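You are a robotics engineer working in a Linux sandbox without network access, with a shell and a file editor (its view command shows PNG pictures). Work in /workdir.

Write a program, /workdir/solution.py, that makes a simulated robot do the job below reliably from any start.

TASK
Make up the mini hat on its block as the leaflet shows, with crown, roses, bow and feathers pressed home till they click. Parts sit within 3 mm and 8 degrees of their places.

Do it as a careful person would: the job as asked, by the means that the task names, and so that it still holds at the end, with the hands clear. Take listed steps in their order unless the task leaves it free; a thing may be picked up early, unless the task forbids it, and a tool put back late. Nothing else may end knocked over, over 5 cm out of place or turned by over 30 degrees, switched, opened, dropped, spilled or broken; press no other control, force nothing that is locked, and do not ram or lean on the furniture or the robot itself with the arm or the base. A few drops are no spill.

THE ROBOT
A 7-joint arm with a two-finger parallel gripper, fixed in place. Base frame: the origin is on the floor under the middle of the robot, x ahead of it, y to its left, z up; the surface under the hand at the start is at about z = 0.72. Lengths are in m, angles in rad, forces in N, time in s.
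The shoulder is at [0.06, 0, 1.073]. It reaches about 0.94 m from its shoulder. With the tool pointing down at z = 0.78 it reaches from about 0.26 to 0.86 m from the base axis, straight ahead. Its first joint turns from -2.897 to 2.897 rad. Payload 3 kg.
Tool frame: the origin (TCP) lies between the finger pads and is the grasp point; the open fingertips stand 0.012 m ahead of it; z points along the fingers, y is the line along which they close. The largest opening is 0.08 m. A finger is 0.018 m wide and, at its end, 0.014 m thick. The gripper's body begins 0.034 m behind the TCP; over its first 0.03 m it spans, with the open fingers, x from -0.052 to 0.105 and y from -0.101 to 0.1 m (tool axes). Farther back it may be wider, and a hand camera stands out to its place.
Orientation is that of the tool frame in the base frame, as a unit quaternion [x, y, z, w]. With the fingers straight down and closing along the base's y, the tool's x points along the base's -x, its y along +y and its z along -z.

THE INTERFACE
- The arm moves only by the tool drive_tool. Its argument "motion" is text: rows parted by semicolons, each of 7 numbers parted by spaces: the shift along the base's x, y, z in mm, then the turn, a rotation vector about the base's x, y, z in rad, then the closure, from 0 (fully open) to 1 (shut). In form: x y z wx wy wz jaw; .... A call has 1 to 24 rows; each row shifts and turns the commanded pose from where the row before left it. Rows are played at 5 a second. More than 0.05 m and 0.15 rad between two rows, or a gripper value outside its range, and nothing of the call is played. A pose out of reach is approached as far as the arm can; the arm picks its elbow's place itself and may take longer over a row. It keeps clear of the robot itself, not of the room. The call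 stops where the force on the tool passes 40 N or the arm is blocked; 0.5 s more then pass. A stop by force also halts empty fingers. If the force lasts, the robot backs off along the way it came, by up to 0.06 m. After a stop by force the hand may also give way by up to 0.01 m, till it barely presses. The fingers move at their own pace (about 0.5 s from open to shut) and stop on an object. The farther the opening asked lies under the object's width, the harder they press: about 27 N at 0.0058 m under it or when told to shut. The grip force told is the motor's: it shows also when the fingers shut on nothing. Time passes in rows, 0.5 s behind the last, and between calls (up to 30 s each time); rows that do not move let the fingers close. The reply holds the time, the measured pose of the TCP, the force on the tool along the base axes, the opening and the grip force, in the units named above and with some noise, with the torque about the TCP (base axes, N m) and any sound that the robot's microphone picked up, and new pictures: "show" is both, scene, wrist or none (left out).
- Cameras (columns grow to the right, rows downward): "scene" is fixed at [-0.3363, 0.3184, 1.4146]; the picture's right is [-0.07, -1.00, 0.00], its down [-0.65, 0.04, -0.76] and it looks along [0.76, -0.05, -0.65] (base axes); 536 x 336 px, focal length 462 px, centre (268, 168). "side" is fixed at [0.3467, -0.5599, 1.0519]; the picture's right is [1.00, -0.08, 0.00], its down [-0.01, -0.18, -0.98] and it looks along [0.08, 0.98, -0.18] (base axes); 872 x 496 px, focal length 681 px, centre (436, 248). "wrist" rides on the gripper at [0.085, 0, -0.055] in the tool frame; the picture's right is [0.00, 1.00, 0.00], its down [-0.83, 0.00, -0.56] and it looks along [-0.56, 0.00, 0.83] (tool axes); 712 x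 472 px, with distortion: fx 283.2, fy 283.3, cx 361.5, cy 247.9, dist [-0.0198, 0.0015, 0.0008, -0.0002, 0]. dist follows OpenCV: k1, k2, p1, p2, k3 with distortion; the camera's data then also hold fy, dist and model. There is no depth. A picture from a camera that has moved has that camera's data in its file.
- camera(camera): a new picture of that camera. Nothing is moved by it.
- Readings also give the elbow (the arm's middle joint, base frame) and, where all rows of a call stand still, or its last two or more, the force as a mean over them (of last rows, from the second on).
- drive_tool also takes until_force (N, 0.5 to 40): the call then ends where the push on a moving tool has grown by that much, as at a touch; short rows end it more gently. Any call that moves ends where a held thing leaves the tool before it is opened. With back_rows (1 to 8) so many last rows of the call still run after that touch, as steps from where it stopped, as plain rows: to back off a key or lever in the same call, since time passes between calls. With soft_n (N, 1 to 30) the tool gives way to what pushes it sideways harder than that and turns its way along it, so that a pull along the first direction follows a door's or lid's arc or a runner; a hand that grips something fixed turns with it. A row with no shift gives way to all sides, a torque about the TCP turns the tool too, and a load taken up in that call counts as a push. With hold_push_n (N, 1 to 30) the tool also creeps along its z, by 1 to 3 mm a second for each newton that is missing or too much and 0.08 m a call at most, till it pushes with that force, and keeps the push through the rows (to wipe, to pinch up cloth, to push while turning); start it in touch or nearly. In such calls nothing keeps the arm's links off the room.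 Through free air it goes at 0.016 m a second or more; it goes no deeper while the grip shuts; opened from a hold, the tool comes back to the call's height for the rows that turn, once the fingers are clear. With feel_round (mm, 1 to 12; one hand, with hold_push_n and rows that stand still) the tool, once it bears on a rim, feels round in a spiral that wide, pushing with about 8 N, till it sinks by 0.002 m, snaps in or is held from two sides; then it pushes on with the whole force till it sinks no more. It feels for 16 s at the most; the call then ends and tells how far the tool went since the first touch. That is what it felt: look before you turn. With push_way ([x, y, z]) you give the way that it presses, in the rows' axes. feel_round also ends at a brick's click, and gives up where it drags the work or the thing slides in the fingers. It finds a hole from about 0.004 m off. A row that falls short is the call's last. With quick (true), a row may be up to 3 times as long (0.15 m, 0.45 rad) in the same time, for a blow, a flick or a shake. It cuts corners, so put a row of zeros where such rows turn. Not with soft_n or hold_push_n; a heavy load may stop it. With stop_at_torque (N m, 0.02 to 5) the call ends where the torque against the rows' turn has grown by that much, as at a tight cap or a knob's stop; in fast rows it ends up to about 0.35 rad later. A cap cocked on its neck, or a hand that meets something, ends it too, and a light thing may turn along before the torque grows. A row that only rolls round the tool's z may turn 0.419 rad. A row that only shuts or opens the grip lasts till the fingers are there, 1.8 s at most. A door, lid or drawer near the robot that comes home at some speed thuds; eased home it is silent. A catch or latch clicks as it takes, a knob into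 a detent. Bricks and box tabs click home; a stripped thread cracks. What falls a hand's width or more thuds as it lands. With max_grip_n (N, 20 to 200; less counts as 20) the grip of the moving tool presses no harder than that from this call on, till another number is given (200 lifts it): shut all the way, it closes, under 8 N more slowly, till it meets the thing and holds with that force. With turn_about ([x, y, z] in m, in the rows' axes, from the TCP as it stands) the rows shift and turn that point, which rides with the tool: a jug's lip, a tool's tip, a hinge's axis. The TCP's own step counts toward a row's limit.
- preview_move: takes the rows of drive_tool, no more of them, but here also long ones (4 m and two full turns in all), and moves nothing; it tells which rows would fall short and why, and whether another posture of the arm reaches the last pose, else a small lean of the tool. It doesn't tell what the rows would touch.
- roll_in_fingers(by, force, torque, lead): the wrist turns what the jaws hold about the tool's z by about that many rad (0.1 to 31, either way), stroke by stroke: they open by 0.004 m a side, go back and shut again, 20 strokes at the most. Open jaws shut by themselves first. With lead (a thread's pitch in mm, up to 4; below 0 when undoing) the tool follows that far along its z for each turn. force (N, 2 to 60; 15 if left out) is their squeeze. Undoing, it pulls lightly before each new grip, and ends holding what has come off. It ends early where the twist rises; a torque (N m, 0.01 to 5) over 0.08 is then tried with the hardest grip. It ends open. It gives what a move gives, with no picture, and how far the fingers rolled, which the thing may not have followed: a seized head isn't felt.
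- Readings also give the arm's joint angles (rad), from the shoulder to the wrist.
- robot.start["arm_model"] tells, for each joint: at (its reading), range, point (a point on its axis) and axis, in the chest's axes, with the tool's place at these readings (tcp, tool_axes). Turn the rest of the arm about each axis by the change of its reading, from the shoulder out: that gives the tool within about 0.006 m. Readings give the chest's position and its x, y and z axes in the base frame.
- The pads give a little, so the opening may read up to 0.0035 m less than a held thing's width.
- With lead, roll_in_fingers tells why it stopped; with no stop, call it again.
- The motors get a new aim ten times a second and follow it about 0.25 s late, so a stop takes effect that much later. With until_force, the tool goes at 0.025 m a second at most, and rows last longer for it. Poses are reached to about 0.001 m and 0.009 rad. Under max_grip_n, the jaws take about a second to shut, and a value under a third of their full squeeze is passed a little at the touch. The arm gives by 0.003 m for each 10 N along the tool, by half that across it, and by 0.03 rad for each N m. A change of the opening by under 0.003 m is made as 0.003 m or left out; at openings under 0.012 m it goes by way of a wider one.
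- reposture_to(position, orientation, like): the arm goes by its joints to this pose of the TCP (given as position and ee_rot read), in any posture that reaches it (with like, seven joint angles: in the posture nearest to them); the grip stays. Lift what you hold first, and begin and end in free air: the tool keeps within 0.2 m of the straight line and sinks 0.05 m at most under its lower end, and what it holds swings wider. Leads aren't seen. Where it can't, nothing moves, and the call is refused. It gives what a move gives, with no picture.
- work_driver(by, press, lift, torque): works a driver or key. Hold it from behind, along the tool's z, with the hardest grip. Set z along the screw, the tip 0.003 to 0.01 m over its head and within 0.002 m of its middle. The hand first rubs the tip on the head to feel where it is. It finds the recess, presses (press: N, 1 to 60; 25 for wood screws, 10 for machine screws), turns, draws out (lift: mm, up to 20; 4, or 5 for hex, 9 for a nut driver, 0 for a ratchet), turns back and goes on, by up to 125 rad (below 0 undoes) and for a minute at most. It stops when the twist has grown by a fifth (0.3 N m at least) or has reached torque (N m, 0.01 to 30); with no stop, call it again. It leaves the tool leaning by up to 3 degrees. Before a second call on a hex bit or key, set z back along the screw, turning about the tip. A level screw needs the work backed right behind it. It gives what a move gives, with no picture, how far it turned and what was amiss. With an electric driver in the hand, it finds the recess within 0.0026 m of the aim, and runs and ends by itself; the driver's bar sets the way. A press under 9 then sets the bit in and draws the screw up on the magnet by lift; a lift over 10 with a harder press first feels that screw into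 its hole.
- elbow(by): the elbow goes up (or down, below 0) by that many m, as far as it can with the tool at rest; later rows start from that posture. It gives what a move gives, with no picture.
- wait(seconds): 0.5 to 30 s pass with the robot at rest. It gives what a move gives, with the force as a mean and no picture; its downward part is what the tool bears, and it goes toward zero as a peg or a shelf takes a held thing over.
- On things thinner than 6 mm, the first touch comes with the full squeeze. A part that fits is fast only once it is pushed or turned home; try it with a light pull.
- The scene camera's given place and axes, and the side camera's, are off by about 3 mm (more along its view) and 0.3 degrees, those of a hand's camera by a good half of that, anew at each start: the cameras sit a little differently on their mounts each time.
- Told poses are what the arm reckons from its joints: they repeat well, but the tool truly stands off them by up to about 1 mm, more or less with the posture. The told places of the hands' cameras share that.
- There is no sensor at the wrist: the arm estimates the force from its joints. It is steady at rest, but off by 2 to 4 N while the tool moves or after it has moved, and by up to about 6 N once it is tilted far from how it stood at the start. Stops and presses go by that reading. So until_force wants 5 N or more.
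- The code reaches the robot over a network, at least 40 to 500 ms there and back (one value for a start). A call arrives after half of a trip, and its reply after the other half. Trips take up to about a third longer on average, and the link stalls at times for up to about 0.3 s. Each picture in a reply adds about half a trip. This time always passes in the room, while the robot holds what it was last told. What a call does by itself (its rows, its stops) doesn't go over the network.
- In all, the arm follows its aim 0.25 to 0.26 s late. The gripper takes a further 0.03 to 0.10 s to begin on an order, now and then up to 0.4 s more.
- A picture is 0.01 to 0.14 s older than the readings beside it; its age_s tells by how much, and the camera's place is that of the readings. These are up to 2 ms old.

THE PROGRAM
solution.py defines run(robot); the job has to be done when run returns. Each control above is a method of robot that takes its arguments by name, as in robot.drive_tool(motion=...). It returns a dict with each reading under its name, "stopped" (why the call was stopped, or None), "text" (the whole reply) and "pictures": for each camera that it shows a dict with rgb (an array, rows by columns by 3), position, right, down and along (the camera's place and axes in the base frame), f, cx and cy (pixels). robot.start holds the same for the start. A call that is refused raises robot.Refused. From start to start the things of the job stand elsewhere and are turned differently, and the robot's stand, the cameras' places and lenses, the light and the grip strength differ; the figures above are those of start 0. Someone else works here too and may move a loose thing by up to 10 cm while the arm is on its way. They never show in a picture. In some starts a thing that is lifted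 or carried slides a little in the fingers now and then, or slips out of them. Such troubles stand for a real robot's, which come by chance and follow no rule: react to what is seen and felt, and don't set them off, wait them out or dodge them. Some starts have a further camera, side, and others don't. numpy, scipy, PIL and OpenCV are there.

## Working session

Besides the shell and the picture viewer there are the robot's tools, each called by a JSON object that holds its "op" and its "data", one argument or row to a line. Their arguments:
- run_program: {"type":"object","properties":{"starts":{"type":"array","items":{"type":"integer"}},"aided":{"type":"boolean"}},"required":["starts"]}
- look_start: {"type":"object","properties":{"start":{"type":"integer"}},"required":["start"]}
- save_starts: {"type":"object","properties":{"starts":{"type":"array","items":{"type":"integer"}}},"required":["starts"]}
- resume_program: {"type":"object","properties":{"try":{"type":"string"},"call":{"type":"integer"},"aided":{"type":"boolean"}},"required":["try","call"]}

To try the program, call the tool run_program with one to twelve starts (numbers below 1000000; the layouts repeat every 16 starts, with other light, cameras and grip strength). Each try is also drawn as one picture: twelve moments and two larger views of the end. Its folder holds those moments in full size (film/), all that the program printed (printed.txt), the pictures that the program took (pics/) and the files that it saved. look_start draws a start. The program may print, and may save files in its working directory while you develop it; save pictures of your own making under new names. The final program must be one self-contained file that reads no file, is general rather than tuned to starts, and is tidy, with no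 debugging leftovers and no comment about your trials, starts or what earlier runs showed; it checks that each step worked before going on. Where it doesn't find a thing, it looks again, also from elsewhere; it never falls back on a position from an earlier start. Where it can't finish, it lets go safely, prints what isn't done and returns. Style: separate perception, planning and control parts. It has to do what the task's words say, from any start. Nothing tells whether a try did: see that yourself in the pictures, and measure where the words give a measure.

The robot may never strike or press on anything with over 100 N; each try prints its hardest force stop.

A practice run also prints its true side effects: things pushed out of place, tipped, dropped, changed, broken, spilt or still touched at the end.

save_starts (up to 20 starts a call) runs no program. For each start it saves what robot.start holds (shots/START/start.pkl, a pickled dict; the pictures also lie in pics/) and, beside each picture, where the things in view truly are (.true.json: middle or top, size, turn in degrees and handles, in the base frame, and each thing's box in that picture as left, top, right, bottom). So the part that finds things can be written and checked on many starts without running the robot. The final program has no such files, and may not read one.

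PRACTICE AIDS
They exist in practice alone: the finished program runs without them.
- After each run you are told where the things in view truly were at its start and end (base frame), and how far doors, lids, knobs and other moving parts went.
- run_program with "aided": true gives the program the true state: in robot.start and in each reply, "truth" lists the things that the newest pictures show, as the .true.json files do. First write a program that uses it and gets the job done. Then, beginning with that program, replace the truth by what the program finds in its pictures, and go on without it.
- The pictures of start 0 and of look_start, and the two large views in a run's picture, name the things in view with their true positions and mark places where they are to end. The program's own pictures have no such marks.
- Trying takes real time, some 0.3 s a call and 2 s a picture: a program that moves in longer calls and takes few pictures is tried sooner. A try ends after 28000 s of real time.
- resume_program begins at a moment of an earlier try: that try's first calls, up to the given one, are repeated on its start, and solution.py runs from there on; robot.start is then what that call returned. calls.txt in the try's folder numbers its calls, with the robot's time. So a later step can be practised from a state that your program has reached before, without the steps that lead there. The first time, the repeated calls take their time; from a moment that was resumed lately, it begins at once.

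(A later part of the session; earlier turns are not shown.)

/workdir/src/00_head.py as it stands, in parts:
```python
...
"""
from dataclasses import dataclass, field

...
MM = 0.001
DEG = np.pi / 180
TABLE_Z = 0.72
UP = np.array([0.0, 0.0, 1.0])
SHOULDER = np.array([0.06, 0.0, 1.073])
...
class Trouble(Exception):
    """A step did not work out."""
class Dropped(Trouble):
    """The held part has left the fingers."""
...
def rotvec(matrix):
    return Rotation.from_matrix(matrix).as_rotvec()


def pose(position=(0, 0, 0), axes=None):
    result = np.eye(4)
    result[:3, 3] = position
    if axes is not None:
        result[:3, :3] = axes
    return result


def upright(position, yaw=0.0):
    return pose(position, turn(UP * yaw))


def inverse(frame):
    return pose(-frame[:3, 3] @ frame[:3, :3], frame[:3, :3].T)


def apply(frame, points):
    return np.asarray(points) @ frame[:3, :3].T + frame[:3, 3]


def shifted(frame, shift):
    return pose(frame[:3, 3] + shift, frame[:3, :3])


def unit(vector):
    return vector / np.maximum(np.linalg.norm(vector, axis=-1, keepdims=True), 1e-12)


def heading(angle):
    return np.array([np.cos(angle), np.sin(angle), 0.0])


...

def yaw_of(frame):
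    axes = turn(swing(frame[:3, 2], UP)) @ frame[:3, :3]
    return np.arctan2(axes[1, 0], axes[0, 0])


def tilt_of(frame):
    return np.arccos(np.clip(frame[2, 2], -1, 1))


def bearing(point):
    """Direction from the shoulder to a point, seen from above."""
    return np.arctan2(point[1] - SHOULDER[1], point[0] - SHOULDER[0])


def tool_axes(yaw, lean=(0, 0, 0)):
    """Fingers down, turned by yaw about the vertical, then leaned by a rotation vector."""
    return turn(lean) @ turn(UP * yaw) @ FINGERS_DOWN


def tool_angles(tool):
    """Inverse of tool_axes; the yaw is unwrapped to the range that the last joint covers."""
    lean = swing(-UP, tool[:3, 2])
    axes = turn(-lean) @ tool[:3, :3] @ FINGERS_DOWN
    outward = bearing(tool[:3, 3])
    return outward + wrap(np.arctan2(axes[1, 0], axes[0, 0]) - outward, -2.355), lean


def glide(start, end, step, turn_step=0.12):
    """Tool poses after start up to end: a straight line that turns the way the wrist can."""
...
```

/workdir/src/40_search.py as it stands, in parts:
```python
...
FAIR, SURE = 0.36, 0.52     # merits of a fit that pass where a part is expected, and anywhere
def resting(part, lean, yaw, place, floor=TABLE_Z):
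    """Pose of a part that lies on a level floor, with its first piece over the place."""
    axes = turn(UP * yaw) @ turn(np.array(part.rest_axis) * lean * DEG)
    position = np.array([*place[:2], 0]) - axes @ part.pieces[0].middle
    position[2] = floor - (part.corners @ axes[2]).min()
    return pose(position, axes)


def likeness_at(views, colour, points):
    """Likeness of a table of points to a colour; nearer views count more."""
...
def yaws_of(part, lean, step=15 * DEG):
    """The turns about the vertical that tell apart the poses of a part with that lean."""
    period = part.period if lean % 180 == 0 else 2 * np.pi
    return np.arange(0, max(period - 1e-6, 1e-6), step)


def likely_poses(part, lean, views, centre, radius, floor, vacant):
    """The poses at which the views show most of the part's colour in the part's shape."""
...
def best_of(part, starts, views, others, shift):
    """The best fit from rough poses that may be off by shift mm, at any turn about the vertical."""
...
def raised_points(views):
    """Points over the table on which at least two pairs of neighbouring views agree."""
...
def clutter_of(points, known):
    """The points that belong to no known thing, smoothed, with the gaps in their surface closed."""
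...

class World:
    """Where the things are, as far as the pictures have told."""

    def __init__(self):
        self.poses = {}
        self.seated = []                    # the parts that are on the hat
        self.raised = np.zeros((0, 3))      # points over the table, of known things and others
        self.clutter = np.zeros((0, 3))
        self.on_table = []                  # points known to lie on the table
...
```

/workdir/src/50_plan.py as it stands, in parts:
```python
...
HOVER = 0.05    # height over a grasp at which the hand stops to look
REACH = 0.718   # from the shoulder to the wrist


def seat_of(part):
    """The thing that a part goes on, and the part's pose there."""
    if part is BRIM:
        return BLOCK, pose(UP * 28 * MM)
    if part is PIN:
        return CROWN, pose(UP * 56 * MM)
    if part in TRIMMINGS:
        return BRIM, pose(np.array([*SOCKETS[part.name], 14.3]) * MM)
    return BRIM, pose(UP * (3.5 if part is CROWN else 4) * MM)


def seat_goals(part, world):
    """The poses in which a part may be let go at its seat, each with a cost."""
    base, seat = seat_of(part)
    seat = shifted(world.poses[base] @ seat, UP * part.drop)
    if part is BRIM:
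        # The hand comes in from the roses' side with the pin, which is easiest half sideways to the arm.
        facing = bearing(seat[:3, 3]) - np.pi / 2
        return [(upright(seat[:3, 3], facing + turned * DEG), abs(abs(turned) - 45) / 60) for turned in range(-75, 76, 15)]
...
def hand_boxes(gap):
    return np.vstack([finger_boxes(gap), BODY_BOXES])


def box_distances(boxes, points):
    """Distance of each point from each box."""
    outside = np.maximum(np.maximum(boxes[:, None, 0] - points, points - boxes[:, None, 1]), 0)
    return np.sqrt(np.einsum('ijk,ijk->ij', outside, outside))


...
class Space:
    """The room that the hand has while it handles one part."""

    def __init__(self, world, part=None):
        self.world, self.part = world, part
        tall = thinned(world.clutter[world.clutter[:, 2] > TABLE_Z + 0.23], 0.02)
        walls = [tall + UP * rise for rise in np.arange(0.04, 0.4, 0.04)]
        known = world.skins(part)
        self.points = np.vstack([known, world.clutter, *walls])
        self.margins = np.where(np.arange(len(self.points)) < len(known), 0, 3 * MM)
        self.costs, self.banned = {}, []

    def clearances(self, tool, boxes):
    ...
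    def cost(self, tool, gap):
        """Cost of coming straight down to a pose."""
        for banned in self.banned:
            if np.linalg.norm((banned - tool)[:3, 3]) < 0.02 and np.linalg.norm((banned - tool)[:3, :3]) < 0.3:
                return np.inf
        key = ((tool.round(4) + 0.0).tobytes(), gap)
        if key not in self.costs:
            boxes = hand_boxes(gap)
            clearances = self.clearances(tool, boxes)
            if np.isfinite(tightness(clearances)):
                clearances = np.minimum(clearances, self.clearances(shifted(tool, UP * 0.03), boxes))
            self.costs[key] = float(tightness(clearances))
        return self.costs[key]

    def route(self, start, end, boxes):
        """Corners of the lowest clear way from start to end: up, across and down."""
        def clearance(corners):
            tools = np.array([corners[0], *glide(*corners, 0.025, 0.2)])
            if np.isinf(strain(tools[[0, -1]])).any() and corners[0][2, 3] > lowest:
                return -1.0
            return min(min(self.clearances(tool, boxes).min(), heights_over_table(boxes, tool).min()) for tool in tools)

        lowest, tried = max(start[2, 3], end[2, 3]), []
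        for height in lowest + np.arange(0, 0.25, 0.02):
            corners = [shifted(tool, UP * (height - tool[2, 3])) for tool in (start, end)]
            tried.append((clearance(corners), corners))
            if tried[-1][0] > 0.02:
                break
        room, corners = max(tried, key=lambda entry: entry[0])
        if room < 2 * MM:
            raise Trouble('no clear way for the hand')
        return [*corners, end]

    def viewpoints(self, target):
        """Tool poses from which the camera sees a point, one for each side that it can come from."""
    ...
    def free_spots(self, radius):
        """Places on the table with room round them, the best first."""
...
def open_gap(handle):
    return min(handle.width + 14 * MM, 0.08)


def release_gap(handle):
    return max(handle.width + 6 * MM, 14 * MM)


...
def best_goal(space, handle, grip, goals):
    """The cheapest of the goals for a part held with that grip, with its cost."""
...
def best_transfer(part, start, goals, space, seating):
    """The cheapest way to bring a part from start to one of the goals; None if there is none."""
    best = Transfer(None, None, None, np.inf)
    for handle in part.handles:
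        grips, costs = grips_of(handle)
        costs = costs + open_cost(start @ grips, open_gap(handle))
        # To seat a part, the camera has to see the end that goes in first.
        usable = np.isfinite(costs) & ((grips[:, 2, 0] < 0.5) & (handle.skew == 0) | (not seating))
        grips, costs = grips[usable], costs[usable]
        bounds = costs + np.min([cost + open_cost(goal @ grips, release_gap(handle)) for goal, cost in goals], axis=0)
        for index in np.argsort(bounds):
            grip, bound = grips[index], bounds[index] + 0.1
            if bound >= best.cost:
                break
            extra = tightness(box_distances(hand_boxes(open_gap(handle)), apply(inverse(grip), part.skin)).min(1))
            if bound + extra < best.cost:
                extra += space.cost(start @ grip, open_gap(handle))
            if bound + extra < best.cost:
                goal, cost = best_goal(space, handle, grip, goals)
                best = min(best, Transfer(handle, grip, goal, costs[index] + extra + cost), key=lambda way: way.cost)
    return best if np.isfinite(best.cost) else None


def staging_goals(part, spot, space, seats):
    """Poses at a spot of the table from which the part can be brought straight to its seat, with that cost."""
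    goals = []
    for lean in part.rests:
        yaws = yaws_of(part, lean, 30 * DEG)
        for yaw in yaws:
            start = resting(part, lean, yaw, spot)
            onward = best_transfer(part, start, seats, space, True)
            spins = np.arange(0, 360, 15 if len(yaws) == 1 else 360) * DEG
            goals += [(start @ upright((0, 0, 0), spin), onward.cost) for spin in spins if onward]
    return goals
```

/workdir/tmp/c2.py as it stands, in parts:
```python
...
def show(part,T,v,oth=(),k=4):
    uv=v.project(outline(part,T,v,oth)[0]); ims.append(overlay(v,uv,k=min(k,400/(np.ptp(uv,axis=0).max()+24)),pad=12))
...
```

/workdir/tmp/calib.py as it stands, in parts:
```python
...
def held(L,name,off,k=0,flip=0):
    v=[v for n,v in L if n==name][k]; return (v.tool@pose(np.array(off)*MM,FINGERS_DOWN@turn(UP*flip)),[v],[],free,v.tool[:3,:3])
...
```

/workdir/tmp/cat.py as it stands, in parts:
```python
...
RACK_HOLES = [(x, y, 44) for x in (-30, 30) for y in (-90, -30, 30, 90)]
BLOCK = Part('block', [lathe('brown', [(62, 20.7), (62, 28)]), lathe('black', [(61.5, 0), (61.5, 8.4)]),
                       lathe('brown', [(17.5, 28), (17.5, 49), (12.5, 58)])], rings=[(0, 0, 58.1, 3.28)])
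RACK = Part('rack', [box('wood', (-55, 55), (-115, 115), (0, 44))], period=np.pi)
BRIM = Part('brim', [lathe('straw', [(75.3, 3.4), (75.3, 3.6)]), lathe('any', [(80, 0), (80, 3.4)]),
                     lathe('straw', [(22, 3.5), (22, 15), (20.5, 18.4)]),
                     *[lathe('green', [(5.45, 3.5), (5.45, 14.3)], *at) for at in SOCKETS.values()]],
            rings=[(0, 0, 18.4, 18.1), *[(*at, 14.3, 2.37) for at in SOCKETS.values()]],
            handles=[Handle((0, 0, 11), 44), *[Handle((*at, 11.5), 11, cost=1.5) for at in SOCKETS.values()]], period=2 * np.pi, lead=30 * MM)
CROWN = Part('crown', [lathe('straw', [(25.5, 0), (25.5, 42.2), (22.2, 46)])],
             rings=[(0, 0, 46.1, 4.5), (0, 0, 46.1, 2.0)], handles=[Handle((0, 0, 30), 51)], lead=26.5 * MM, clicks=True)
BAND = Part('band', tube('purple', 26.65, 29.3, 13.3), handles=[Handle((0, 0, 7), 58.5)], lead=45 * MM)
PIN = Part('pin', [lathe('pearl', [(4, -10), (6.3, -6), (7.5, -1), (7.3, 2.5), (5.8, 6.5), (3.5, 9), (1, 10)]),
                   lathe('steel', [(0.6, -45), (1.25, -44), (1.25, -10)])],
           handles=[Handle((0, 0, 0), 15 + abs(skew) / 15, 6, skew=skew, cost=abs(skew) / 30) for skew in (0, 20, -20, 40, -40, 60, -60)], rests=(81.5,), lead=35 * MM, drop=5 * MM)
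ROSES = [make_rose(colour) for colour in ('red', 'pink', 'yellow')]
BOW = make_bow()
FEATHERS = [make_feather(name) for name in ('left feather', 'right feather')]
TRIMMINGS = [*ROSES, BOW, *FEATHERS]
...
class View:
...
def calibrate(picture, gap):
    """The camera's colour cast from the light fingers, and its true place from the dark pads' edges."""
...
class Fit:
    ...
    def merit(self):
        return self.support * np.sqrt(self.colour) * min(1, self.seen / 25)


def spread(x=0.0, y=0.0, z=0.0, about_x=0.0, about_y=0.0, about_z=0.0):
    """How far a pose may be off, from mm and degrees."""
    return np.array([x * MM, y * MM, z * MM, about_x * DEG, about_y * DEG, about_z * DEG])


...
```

```bash
cd /workdir && cat > src/60_control.py <<'E'


# ======================================================================================
# Control
# ======================================================================================

class Arm:
    """Moves the hand. Each call starts from the measured pose, so that errors don't add up."""

    def __init__(self, robot):
        self.robot, self.reply = robot, robot.start
        self.lens = calibrate(robot.start['pictures']['wrist'], self.gap)
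        self.jaw = 0.0
        self.least_gap = 0.0    # under this gap the fingers have lost what they held
        self.clicked = False

    @property
    def tool(self):
        return pose(self.reply['position'], Rotation.from_quat(self.reply['ee_rot']).as_matrix())

    @property
    def gap(self):
        return self.reply['finger_gap']

    def motion(self, tools):
        rows = [(*(new - old)[:3, 3] / MM, *rotvec(new[:3, :3] @ old[:3, :3].T), self.jaw)
                for old, new in zip([self.tool, *tools], tools[:24])]
        return '; '.join(' '.join(f'{value:.5f}' for value in row) for row in rows)

    def play(self, tools, **options):
        """Drives through the poses; True if the call was stopped."""
        self.reply = self.robot.drive_tool(motion=self.motion(tools), **options)
        self.clicked |= 'snap' in str(self.reply.get('heard'))
        if self.gap < self.least_gap:
            self.least_gap = 0.0
            raise Dropped('it slipped out of the fingers')
        return bool(self.reply['stopped'])

    def reaches(self, corners):
        tools = [tool for leg in zip([self.tool, *corners], corners) for tool in glide(*leg, 0.3, 0.7)]
        try:
            return 'would fall short' not in self.robot.preview_move(motion=self.motion(tools))
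        except self.robot.Refused:
            return False

    def move(self, goal, step=0.04):
        """Goes straight to a pose through free air."""
        for _ in range(4):
            if self.play(glide(self.tool, goal, step)):
                raise Trouble('the hand was stopped on its way')
            if near(self.tool, goal, 2 * MM, 1.5 * DEG):
                return
        raise Trouble('a pose is out of reach')

    def feel(self, goal, force, step=2 * MM):
        """Goes slowly toward a pose; True if it met that force on the way."""
        for _ in range(int(np.linalg.norm((goal - self.tool)[:3, 3]) / (24 * step)) + 1):
            if self.play(glide(self.tool, goal, step), until_force=force):
                return True
        return False

    def work_in(self):
        """Circles under a light push till the held part slips into its place."""
        self.play([self.tool] * 3, hold_push_n=15, feel_round=4, push_way=[0, 0, -1])

    def set_gap(self, gap):
        """Takes effect with the next move."""
        self.jaw, self.least_gap = float(np.clip(1 - gap / 0.08, 0, 1)), 0.0

    def open(self, gap):
        self.set_gap(gap)
        self.play([self.tool] * 2)

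    def close(self, width):
        """Shuts the fingers; True if they hold something of that width."""
        self.open(0.0)
        self.least_gap = 0.5 * self.gap
        return abs(self.gap - width) < 1.5 * MM + 0.15 * width

    def view(self):
        self.play([self.tool], show='wrist')
        return View(self.reply['pictures']['wrist'], self.gap, self.lens)
E
cat > src/70_job.py <<'E'


# ======================================================================================
# The job
# ======================================================================================

ORDER = [BRIM, CROWN, BAND, *ROSES, BOW, *FEATHERS, PIN]


class Job:
    def __init__(self, robot):
        self.arm, self.world = Arm(robot), World()
        scene = robot.start['pictures']['scene']
        self.middle = scene['position'] + scene['along'] * (TABLE_Z - scene['position'][2]) / scene['along'][2]
        self.held = None        # the part in the fingers
        self.handle = None
        self.in_hand = None     # its pose in the tool frame
        self.origin = None      # where it was taken from
        self.banned = []        # tool poses that didn't work

    def work(self):
        self.survey()
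        if pin_gets_shut_in(self.world):
            self.attempt(self.stage, PIN)
        for part in ORDER:
            self.attempt(self.mount, part)
        self.withdraw()

    def attempt(self, step, part):
        """Repeats a step, from wherever the part has got to, till it has worked."""
        for _ in range(7):
            try:
                return step(part)
            except Trouble as trouble:
                print(f'{part.name}: {trouble}')
                self.let_go(lost=isinstance(trouble, Dropped))
        raise Trouble(f'gave up on the {part.name}')

    # ---- Moving about ----

    def space(self, part=None):
        return Space(self.world, part or self.held, self.banned)

    def travel(self, goal, gap=None):
        """Goes up, across and down; on the way across the fingers go to the gap."""
        boxes = [hand_boxes(self.arm.gap), hand_boxes(gap or self.arm.gap)]
        if self.held:
            boxes += [bounds(apply(self.in_hand, piece.corners)) for piece in self.held.pieces]
        up, over = self.space().route(self.arm.tool, goal, np.vstack(boxes))
        if not near(self.arm.tool, up, 2 * MM, np.inf):
            self.arm.move(up, 0.03)
        if gap:
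            self.arm.set_gap(gap)
        self.arm.move(over, 0.03 if self.held else 0.045)
        if not near(over, goal, MM, np.inf):
            self.arm.move(goal, 0.02)

    def rise(self, height):
        self.arm.move(shifted(self.arm.tool, UP * height), 0.015)

    def withdraw(self):
        self.rise(max(0.0, min(0.1, SURVEY_Z - self.arm.tool[2, 3])))

    # ---- Looking ----

    def survey(self):
        """Looks the table over from two arcs, and from round the rack and whatever is still missing."""
        self.arm.move(shifted(self.arm.tool, UP * max(0.0, SURVEY_Z - self.arm.tool[2, 3])))
        views = []
        for tool in survey_stations(self.middle, self.arm.tool):
            if self.arm.reaches([tool]):
                self.arm.move(tool, 0.045)
                views.append(self.arm.view())
        self.world.map_table(views, self.middle)
        if RACK in self.world.poses:
            views += self.look_round(apply(self.world.poses[RACK], RACK.middle), 4)
        self.world.add_small_parts(views, self.middle)

    def look_round(self, target, count):
        views = []
        for tool in self.space().viewpoints(target):
            if len(views) < count and self.arm.reaches([tool]):
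                self.travel(tool)
                views.append(self.arm.view())
        return views

    def find(self, part):
        """Looks for a part that isn't where it was thought to be, from more and more places."""
        world = self.world
        places = [apply(world.poses[other], other.middle) for other in (part, RACK, BLOCK) if other in world.poses]
        for place in places:
            if world.find_again(part, self.look_round(place, 3), place):
                return
        self.survey()
        if part not in world.poses:
            raise Trouble('it is nowhere to be seen')

    # ---- Handling ----

    def plan(self, part, goals, seating):
        """The best transfer that the arm can follow; None if there is none."""
        for _ in range(12):
            transfer = best_transfer(part, self.world.poses[part], goals, self.space(part), seating)
            if transfer is None:
                return None
            grasp, release = self.world.poses[part] @ transfer.grip, transfer.goal @ transfer.grip
            way = [shifted(tool, UP * rise) for tool in (grasp, release) for rise in (0.1, 0, 0.1)]
            if self.arm.reaches(way):
                return transfer
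            self.banned.append(release if self.arm.reaches(way[:3]) else grasp)
        return None

    def take(self, part, transfer):
        """Picks a part up; False if a close look shows that it lies elsewhere than was planned for."""
        arm, world, handle = self.arm, self.world, transfer.handle
        planned = world.poses[part]
        self.travel(shifted(planned @ transfer.grip, UP * HOVER), open_gap(handle))
        if not world.confirm(part, arm.view()):
            self.find(part)
            return False
        grasp = world.poses[part] @ transfer.grip
        if not near(planned, world.poses[part], 8 * MM, 12 * DEG) or np.isinf(self.space(part).cost(grasp, open_gap(handle))):
            return False
        arm.move(shifted(grasp, UP * HOVER))
        if arm.feel(grasp, 7, 4 * MM) and not near(arm.tool, grasp, 2 * MM, np.inf):
            self.rise(HOVER)
            raise Trouble('the fingers met something on the way down')
        self.held, self.handle, self.origin = part, handle, world.poses[part]
        self.in_hand = inverse(arm.tool) @ self.origin
        self.in_hand[1, 3] -= apply(self.in_hand, handle.middle)[1]
        if not arm.close(handle.width):
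            raise Trouble('the fingers missed it')
        self.rise(0.03)
        self.check_hold(arm.view())
        return True

    def check_hold(self, view):
        self.in_hand = held_pose(self.held, self.in_hand, self.handle, view)
        self.world.poses[self.held] = view.tool @ self.in_hand

    def release(self):
        self.world.poses[self.held] = self.arm.tool @ self.in_hand
        self.held = None
        self.arm.open(max(release_gap(self.handle), self.arm.gap + 4 * MM))
        self.rise(HOVER)

    def set_down(self, goal):
        tool = goal @ inverse(self.in_hand)
        if not near(self.arm.tool, tool, 3 * MM, 5 * DEG):
            self.travel(shifted(tool, UP * 0.025))
            self.arm.feel(tool, 6)
        self.release()

    def let_go(self, lost):
        """Frees the hand after a trouble: what it still holds goes back to where it came from."""
        if self.held and lost:
            self.world.poses[self.held] = self.arm.tool @ self.in_hand
            part, self.held = self.held, None
            self.arm.open(0.03)
            self.find(part)
        elif self.held:
            self.set_down(self.origin)

    def stage(self, part):
        """Lays a part down where it can be taken up the right way for its seat."""
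        for _ in range(4):
            if part not in self.world.poses:
                self.find(part)
            transfer = self.plan(part, staging_goals(part, self.world, self.banned), False)
            if transfer is None:
                raise Trouble('the hand has no way to take it')
            if self.take(part, transfer):
                self.set_down(transfer.goal)
                if not self.world.confirm(part, self.arm.view()):
                    self.find(part)
                return
        raise Trouble('it keeps turning up elsewhere')

    def mount(self, part):
        for _ in range(6):
            for thing in (seat_of(part)[0], part):
                if thing not in self.world.poses:
                    self.find(thing)
            transfer = self.plan(part, seat_goals(part, self.world), True)
            if transfer is None:
                self.stage(part)
            elif self.take(part, transfer):
                seat = self.line_up(part)
                self.insert(part, seat @ inverse(self.in_hand))
                self.release()
                if not self.world.confirm_seated(part, seat, self.arm.view()):
                    raise Trouble('it does not sit in its place')
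                return
        raise Trouble('it keeps turning up elsewhere')

    def line_up(self, part):
        """Brings the held part over its seat and sights both; gives the pose that the part is to reach."""
        base = seat_of(part)[0]
        for _ in range(4):
            goal, _ = best_goal(self.space(), self.handle, inverse(self.in_hand), seat_goals(part, self.world))
            if goal is None:
                raise Trouble('it cannot reach its seat as it is held')
            seat, tool = inverse(self.world.poses[base]) @ goal, goal @ inverse(self.in_hand)
            peek = -38 * MM * unit(tool[:3, 0] * (1, 1, 0)) * (part is BRIM)
            self.travel(shifted(tool, UP * (part.lead + 0.01) + peek))
            view = self.arm.view()
            self.check_hold(view)
            if not self.world.confirm(base, view):
                self.set_down(self.origin)
                self.find(base)
                raise Trouble('the hat has been moved')
            goal = self.world.poses[base] @ seat
            if near(goal @ inverse(self.in_hand), tool, 4 * MM, 5 * DEG):
                return goal
        raise Trouble('it keeps sliding in the fingers')

    def insert(self, part, home):
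        """Lowers the held part into or onto its seat, and presses it till it clicks if it is to."""
        arm = self.arm
        arm.clicked = False
        arm.move(shifted(home, UP * (part.lead + 8 * MM)))
        if part is PIN or part in TRIMMINGS:
            home = self.find_hole(shifted(home, UP * (part.lead - part.drop)))
            home = shifted(home, -UP * (part.lead - part.drop))
        arm.feel(shifted(home, -UP * MM), 7, 3 * MM)
        if arm.tool[2, 3] > home[2, 3] + 2.5 * MM and part is not PIN and not arm.clicked:
            arm.work_in()
        for force in (8, 15, 22, 30):
            if part.clicks and not arm.clicked:
                arm.feel(shifted(arm.tool, -UP * (4 + 0.4 * force) * MM), force)
        if part.clicks and not arm.clicked:
            raise Trouble('it did not click')

    def find_hole(self, mouth):
        """Probes round a tool pose that should have the tip at a hole's mouth; gives the one that has."""
        arm = self.arm
        for aside in probe_pattern(mouth):
            tool = shifted(mouth, aside)
            arm.move(shifted(tool, UP * (arm.tool[2, 3] - tool[2, 3])))
            arm.feel(shifted(tool, -UP * 6.5 * MM), 5, 1.5 * MM)
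            if arm.clicked or arm.tool[2, 3] < mouth[2, 3] - 4 * MM:
                return tool
            self.rise(4 * MM)
        raise Trouble('its tip did not find the hole')


def run(robot):
    job = Job(robot)
    try:
        job.work()
        print('The hat is made up.')
    except (Trouble, robot.Refused) as trouble:
        print(f'Stopped: {trouble}. Not done:', ', '.join(part.name for part in ORDER if part not in job.world.seated))
E
python - <<'E'
p='/workdir/src/00_head.py'; s=open(p).read()
s=s.replace('''def yaw_of(frame):''','''def near(frame, other, distance, angle):
    return (np.linalg.norm((frame - other)[:3, 3]) < distance
            and np.linalg.norm(rotvec(frame[:3, :3] @ other[:3, :3].T)) < angle)


def yaw_of(frame):''')
open(p,'w').write(s)

p='/workdir/src/40_search.py'; s=open(p).read()
i=s.index('class World:')
s=s[:i]+'''def held_pose(part, in_hand, handle, view):
    """Pose of a held part in the tool frame; it counts as having slid only if that fits clearly better."""
    still, slid = (fit(part, view.tool @ in_hand, [view], doubt, (), view.tool[:3, :3], handle.middle)
                   for doubt in (spread(0.8, 0.4, 0.4, 0.5, 3 if part is PIN else 0.7, 3 if part is PIN else 1),
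                                 spread(3, 0.4, 3, 2, 8, 3)))
    return inverse(view.tool) @ (slid if slid.merit() > still.merit() + 0.08 else still).pose


class World:
    """Where the things are, as far as the pictures have told."""

    def __init__(self):
        self.poses = {}
        self.seated = []                    # the parts that are on the hat
        self.raised = np.zeros((0, 3))      # points over the table, of known things and others
        self.clutter = np.zeros((0, 3))
        self.on_table = []                  # points known to lie on the table

    def others(self, part):
        return [(other, frame) for other, frame in self.poses.items() if other is not part]

    def skins(self, without=None):
        return np.vstack([np.zeros((1, 3))] + [apply(frame, part.skin) for part, frame in self.others(without)])

    def note(self, part, frame):
        """Takes a new pose over; the hat moves as a whole, and the rack with what stands in it."""
        if part in self.poses and (part in (BLOCK, RACK) or part in self.seated):
            change = frame @ inverse(self.poses[part])
            for other in [p for p in TRIMMINGS if self.in_rack(p)] if part is RACK else [BLOCK, *self.seated]:
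                self.poses[other] = change @ self.poses[other]
        self.poses[part] = frame

    def holes(self):
        return apply(self.poses[RACK], np.array(RACK_HOLES) * MM) if RACK in self.poses else np.zeros((0, 3))

    def in_rack(self, part):
        return part in self.poses and np.any(np.linalg.norm(self.holes() - self.poses[part][:3, 3], axis=1) < 0.01)

    def map_table(self, views, centre):
        """Starts afresh with the large things that lie on the table, and with whatever else stands there."""
        self.poses = {part: self.poses[part] for part in [BLOCK, *self.seated] if self.seated}
        self.clutter = np.zeros((0, 3))
        self.add((RACK, BLOCK, BRIM, CROWN, BAND), views, centre, 0.55)
        self.on_table += [point for part, frame in self.poses.items() for point in apply(frame, part.corners)]
        self.raised = raised_points(views)
        self.clutter = clutter_of(self.raised, self.skins())

    def add_small_parts(self, views, centre):
        self.add(TRIMMINGS, views, centre, 0.55)
        self.clutter = clutter_of(self.raised, self.skins())
        self.add([PIN], views, centre, 0.55)

    def add(self, parts, views, centre, radius):
        for part in parts:
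            if part not in self.poses:
                found = self.search(part, views, centre, radius)
                if found.merit() > FAIR:
                    self.poses[part] = found.pose

    def find_again(self, part, views, centre):
        found = self.search(part, views, centre, 0.2)
        if found.merit() > SURE:
            self.note(part, found.pose)
        return found.merit() > SURE

    def search(self, part, views, centre, radius):
        """Looks for a loose part in the holes of the rack and on the table round centre."""
        others = self.others(part)
        taken = cKDTree(np.vstack([self.skins(part), self.clutter])[:, :2])

        def vacant(point):
            return taken.query(point[:2])[0] > 5 * MM and np.linalg.norm((point - SHOULDER)[:2]) < 0.95

        found = self.search_rack(part, views) if part in TRIMMINGS else Fit(np.eye(4))
        for lean in part.rests:
            if found.merit() < SURE:
                starts = likely_poses(part, lean, views, centre, radius, TABLE_Z, vacant)
                found = max(found, best_of(part, starts, views, others, max(6, 160 * part.radius)), key=Fit.merit)
        return found

    def search_rack(self, part, views):
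        piece, others = part.pieces[0], self.others(part)
        starts = [upright(hole, yaw_of(self.poses[RACK])) for hole in self.holes()
                  if all(np.linalg.norm(hole - frame[:3, 3]) > 0.01 for _, frame in others)]
        core = 0.6 * piece.corners + 0.4 * piece.middle
        starts.sort(key=lambda start: -likeness_at(views, piece.colour, apply(start, core)[None]).mean())
        return best_of(part, starts[:2], views, others, 1.5)

    def confirm(self, part, view):
        """Brings a pose up to date from a close view; False if the part isn't about there."""
        frame = self.poses[part]
        about = 3 * (len(yaws_of(part, round(tilt_of(frame) / DEG))) > 1)
        found = fit(part, frame, [view], spread(2, 2, 0.4, about_z=about), self.others(part), pivot=part.pieces[0].middle)
        if found.merit() > FAIR:
            self.note(part, found.pose)
        return found.merit() > FAIR

    def confirm_seated(self, part, goal, view):
        """Whether a part that was let go at goal now sits at its seat."""
        seat = shifted(goal, -UP * part.drop)
        found = fit(part, seat, [view], spread(0.7, 0.7, 3, about_z=3 * bool(part.period)), self.others(part))
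        if found.merit() > FAIR:
            self.poses[part] = found.pose
            if near(found.pose, seat, 3 * MM, np.inf):
                self.poses[part] = shifted(found.pose, UP * (seat - found.pose)[2, 3])
                self.seated.append(part)
        return part in self.seated
'''
open(p,'w').write(s)

p='/workdir/src/50_plan.py'; s=open(p).read()
s=s.replace("REACH = 0.718   # from the shoulder to the wrist\n",'''REACH = 0.718   # from the shoulder to the wrist
SURVEY_Z = 1.06


def survey_stations(middle, start):
    """Tool poses on two arcs about the shoulder: out looking down, and back looking outward."""
    angles = bearing(middle) + np.linspace(-39, 39, 7) * DEG
    if bearing(start[:3, 3]) > bearing(middle):
        angles = angles[::-1]
    return [pose(SHOULDER * (1, 1, 0) + heading(angle) * radius + UP * SURVEY_Z,
                 tool_axes(angle, heading(angle - np.pi / 2) * lean * DEG))
            for radius, lean, arc in ((0.45, 0, angles), (0.52, 28, angles[::-1])) for angle in arc]


def probe_pattern(tool):
    """Level shifts on a grid of triangles; first those along the camera's view, in which it judges worst."""
    ahead = unit(tool[:3, 0] * (1, 1, 0))
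    steps = [(i + j / 2, j * 0.87) for i in range(-4, 5) for j in range(-2, 3)]
    steps.sort(key=lambda step: np.hypot(step[0], 1.3 * step[1]))
    return [(ahead * along + np.cross(UP, ahead) * across) * 1.6 * MM for along, across in steps[:19]]
''')
s=s.replace('''def box_distances(''','''def bounds(points):
    return np.array([[points.min(0), points.max(0)]])


def box_distances(''')
s=s.replace("def __init__(self, world, part=None):\n        self.world, self.part = world, part\n","def __init__(self, world, part=None, banned=()):\n        self.world, self.banned, self.costs = world, banned, {}\n").replace("        self.costs, self.banned = {}, []\n","")
s=s.replace('''        for banned in self.banned:
            if np.linalg.norm((banned - tool)[:3, 3]) < 0.02 and np.linalg.norm((banned - tool)[:3, :3]) < 0.3:
                return np.inf
''','''        if any(near(tool, banned, 0.02, 12 * DEG) for banned in self.banned):
            return np.inf
''')
s=s.replace("        return [*corners, end]\n","        return corners\n")
s=s.replace("bounds = costs + np.min(","least = costs + np.min(").replace("np.argsort(bounds)","np.argsort(least)").replace("bounds[index] + 0.1","least[index] + 0.1")
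i=s.index('def staging_goals')
s=s[:i]+'''def with_hat_made(world):
    """The world as it will be when only the pin is left."""
    later = copy.copy(world)
    later.poses = dict(world.poses)
    for part in (BRIM, CROWN, BAND, *TRIMMINGS):
        if part not in world.seated:
            goals = seat_goals(part, later)
            transfer = part is BRIM and part in world.poses and best_transfer(part, world.poses[part], goals, Space(later, part), True)
            later.poses[part] = transfer.goal if transfer else min(goals, key=lambda goal: goal[1])[0]
    return later


def pin_gets_shut_in(world):
    """Whether the pin is much easier to take now than it will be beside the finished hat."""
    if PIN not in world.poses or BLOCK not in world.poses:
        return False
    start = world.poses[PIN]
    now, later = (best_transfer(PIN, start, [(start, 0)], Space(state, PIN), False) for state in (world, with_hat_made(world)))
    return bool(now) and (not later or later.cost > now.cost + 1)


def staging_goals(part, world, banned):
    """Poses on the table from which a part can be brought straight to its seat, with the cost of that."""
    later = with_hat_made(world) if part is PIN else world
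    space, seats, goals = Space(later, part, banned), seat_goals(part, later), []
    for spot in Space(world, part).free_spots(part.radius + 0.02):
        for lean in part.rests:
            yaws = yaws_of(part, lean, 30 * DEG)
            for yaw in yaws:
                start = resting(part, lean, yaw, spot)
                onward = best_transfer(part, start, seats, space, True)
                spins = np.arange(0, 360, 15 if len(yaws) == 1 else 360) * DEG
                goals += [(start @ upright((0, 0, 0), spin), onward.cost) for spin in spins if onward]
    return goals
'''
open(p,'w').write(s)
p='/workdir/src/00_head.py'; s=open(p).read()
s=s.replace("from dataclasses import","import copy\nfrom dataclasses import")
open(p,'w').write(s)
E
cat > src/z_trace.py <<'E'


# ---- development trace ----
import pickle as _pk, time as _tm, json as _js
_log = open('log.txt', 'w')
def _say(*a): print(*a, file=_log, flush=True)
def _p(T): return '[%.1f %.1f %.1f y%.1f t%.1f]' % (*T[:3, 3] * 1000, yaw_of(T) / DEG, tilt_of(T) / DEG)
def _t(T):
    y, l = tool_angles(T); return '[%.1f %.1f %.1f y%.0f l%.0f]' % (*T[:3, 3] * 1000, (y - bearing(T[:3, 3])) / DEG, np.linalg.norm(l) / DEG)
_state = dict(calls=0, views=0, job=None, depth=0)
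class _Robot:
    def __init__(s, r): s._r = r; s.start = r.start; s.Refused = r.Refused
    def __getattr__(s, name):
        f = getattr(s._r, name)
        def call(**k):
            _state['calls'] += 1
            try: r = f(**k)
            except s.Refused as e: _say('   REFUSED', name, str(e)[:200]); raise
            if name == 'preview_move':
                if 'would fall short' in r: _say('   #%d preview short: %s' % (_state['calls'], str(r['would fall short'])[:140]))
                return r
            ex = {a: b for a, b in r.items() if not a.startswith(('joints allow', 'stopped in', 'mean')) and a not in ('t', 'position', 'ee_rot', 'ft_force', 'ft_torque', 'finger_gap', 'finger_force', 'joint angles', 'elbow', 'chest position', 'chest axes', 'stopped', 'text', 'pictures', 'truth')}
            st = r.get('stopped') or ''
            _say('   #%d %.0fs' % (_state['calls'], r['t']), _t(pose(r['position'], Rotation.from_quat(r['ee_rot']).as_matrix())), 'F', r['ft_force'], 'g%.1f' % (r['finger_gap'] * 1000),
                 {a: b for a, b in k.items() if a != 'motion'} or '', 'UF' if 'as much as was asked' in st else 'STOP ' + st[:150] if st else '', str(ex)[:250] if ex else '')
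            if r.get('pictures'): _state['truth'] = r.get('truth')
            return r
        return call
_NAMES = dict(block='hat block', rack='trimmings block', brim='brim', crown='crown', band='band', pin='hatpin', bow='bow')
def _truth(part, T):
    key = _NAMES.get(part.name, part.name.split()[-1]); c = apply(T, part.middle)
    L = [t for t in _state.get('truth') or [] if key in t['name']]
    if not L: return ''
    t = min(L, key=lambda t: np.linalg.norm(t['centre'] - c)); e = (c - t['centre']) * 1000
    return 'err(%.1f %.1f %.1f) true y%.0f t%.0f' % (*e, t['yaw'], t['tilt'])
def _wrap(cls, name, show=None):
    f = getattr(cls, name)
    def g(s, *a, **k):
        if not show: _say('>', name, *[x.name for x in a if isinstance(x, Part)])
        t0 = _tm.process_time(); r = f(s, *a, **k)
        if show: _say(' ', name, show(s, r, *a, **k), '(%.1fs)' % (_tm.process_time() - t0))
        return r
    setattr(cls, name, g)
for _n in ('survey', 'find', 'take', 'release', 'set_down', 'let_go', 'stage', 'mount', 'line_up', 'insert', 'withdraw'): _wrap(Job, _n)
_wrap(Job, 'plan', lambda s, r, part, goals, seating: r and '%s cost %.1f h%s grip %s at %s to %s' % (part.name, r.cost, (r.handle.middle * 1000).round(), (apply(inverse(r.grip), r.handle.middle) * 1000).round(), _t(s.world.poses[part] @ r.grip), _t(r.goal @ r.grip)))
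_wrap(World, 'search', lambda s, r, part, *a: '%s %s m%.2f' % (part.name, _p(r.pose), r.merit()))
_fit, _fits = fit, []
def fit(*a, **k):
    r = _fit(*a, **k); _fits[:] = _fits[-1:] + [r]; return r
def _m(f): return 'm%.2f(s%.2f c%.2f n%d)' % (f.merit(), f.support, f.colour, f.seen)
_wrap(World, 'confirm', lambda s, r, part, *a: '%s %s %s %s %s' % (part.name, r, _p(_fits[-1].pose), _m(_fits[-1]), _truth(part, _fits[-1].pose)))
_wrap(World, 'confirm_seated', lambda s, r, part, goal, *a: '%s %s %s off %s %s %s' % (part.name, r, _p(_fits[-1].pose), ((_fits[-1].pose - goal)[:3, 3] * 1000).round(1), _m(_fits[-1]), _truth(part, _fits[-1].pose)))
_held_pose = held_pose
def held_pose(part, in_hand, handle, view):
    r = _held_pose(part, in_hand, handle, view)
    _say('  held', part.name, *['%s d%s r%s;' % (_m(f), (apply(inverse(view.tool) @ f.pose, handle.middle) - apply(in_hand, handle.middle)).round(4) * 1000, (rotvec((inverse(view.tool) @ f.pose)[:3, :3] @ in_hand[:3, :3].T) / DEG).round(1)) for f in _fits], _truth(part, view.tool @ r))
    return r
_view = Arm.view
def _logged_view(s):
    v = _view(s); j = _state['job']; _state['views'] += 1
    d = dict(picture=s.reply['pictures']['wrist'], gap=s.gap, mount=s.lens.mount, white=s.lens.white, call=_state['calls'], truth=_state.get('truth'),
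             poses={p.name: T for p, T in j.world.poses.items()}, seated=[p.name for p in j.world.seated], held=j.held and j.held.name, in_hand=j.in_hand,
             handle=j.held and [h is j.handle for h in j.held.handles].index(True))
    d['picture'] = dict(d['picture'], rgb=cv2.imencode('.png', d['picture']['rgb'])[1])
    _pk.dump(d, open('v%03d.pkl' % _state['calls'], 'wb'))
    return v
Arm.view = _logged_view
_init = Job.__init__
def _logged_init(s, robot): _init(s, robot); _state['job'] = s
Job.__init__ = _logged_init
_run = run
def run(robot):
    import builtins, traceback
    globals()['print'] = lambda *a, **k: builtins.print(*a, **k) if k else (builtins.print(*a), _say('!!', *a))
    try: _run(_Robot(robot))
    except Exception: _say(traceback.format_exc()); raise
    finally:
        j = _state['job']; _pk.dump(dict(raised=j.world.raised, clutter=j.world.clutter, poses={p.name: T for p, T in j.world.poses.items()}), open('world.pkl', 'wb'))
        _say('END cpu %.0fs views %d calls %d' % (_tm.process_time(), _state['views'], _state['calls']))
E
cat > mk.sh <<'E'
#!/bin/bash
cd /workdir; cat src/[0-9]*.py > solution.py; [ "$1" = clean ] || cat src/z_trace.py >> solution.py; python -m py_compile solution.py
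E
chmod +x mk.sh; ./mk.sh
```

```text
(no output)
```

{"op": "run_program", "data": {
  "starts": [6],
  "aided": true
}}

```text
start 6: the program ran to its end; ended at 517 s after 305 calls; force stops 0; side effects: none; picture: runs/020_start6/film.png
truly, at the start (base frame, m): hat block middle [0.457, -0.017, 0.749], turned 89.0 degrees; straw hat brim middle [0.483, 0.339, 0.729], turned 60.0 degrees; hat band middle [0.658, 0.221, 0.726], turned -73.0 degrees; pearl hatpin middle [0.673, 0.005, 0.725], turned 5.0 degrees; straw hat crown middle [0.629, 0.115, 0.743], turned -92.0 degrees; hat feather middle [0.672, -0.139, 0.799], turned -78.0 degrees; hat rose middle [0.507, -0.228, 0.769], turned -78.0 degrees; hat rose middle [0.554, -0.157, 0.769], turned -78.0 degrees; hat rose middle [0.495, -0.169, 0.769], turned -78.0 degrees; hat bow middle [0.566, -0.215, 0.768], turned -78.0 degrees; hat feather middle [0.685, -0.198, 0.799], turned -78.0 degrees; mini hat leaflet middle [0.843, 0.04, 0.853], turned -91.0 degrees; trimmings block middle [0.589, -0.18, 0.742], turned -78.0 degrees
truly, at the end (base frame, m): hat block middle [0.456, -0.017, 0.749], turned 89.0 degrees; straw hat brim middle [0.456, -0.016, 0.757], turned -48.0 degrees; hat band middle [0.456, -0.015, 0.759], turned -136.0 degrees; pearl hatpin middle [0.456, -0.016, 0.79], turned 162.0 degrees; straw hat crown middle [0.456, -0.016, 0.775], turned -125.0 degrees; hat feather middle [0.512, -0.032, 0.798], turned -47.0 degrees; hat rose middle [0.413, 0.012, 0.767], turned 132.0 degrees; hat rose middle [0.407, -0.031, 0.767], turned -92.0 degrees; hat rose middle [0.436, -0.064, 0.767], turned 132.0 degrees; hat bow middle [0.48, -0.062, 0.766], turned 133.0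 degrees; hat feather middle [0.455, 0.031, 0.798], turned -48.0 degrees; trimmings block middle [0.589, -0.18, 0.742], turned -78.0 degrees; mini hat leaflet middle [0.843, 0.04, 0.853], turned -91.0 degrees
The hat is made up.
```

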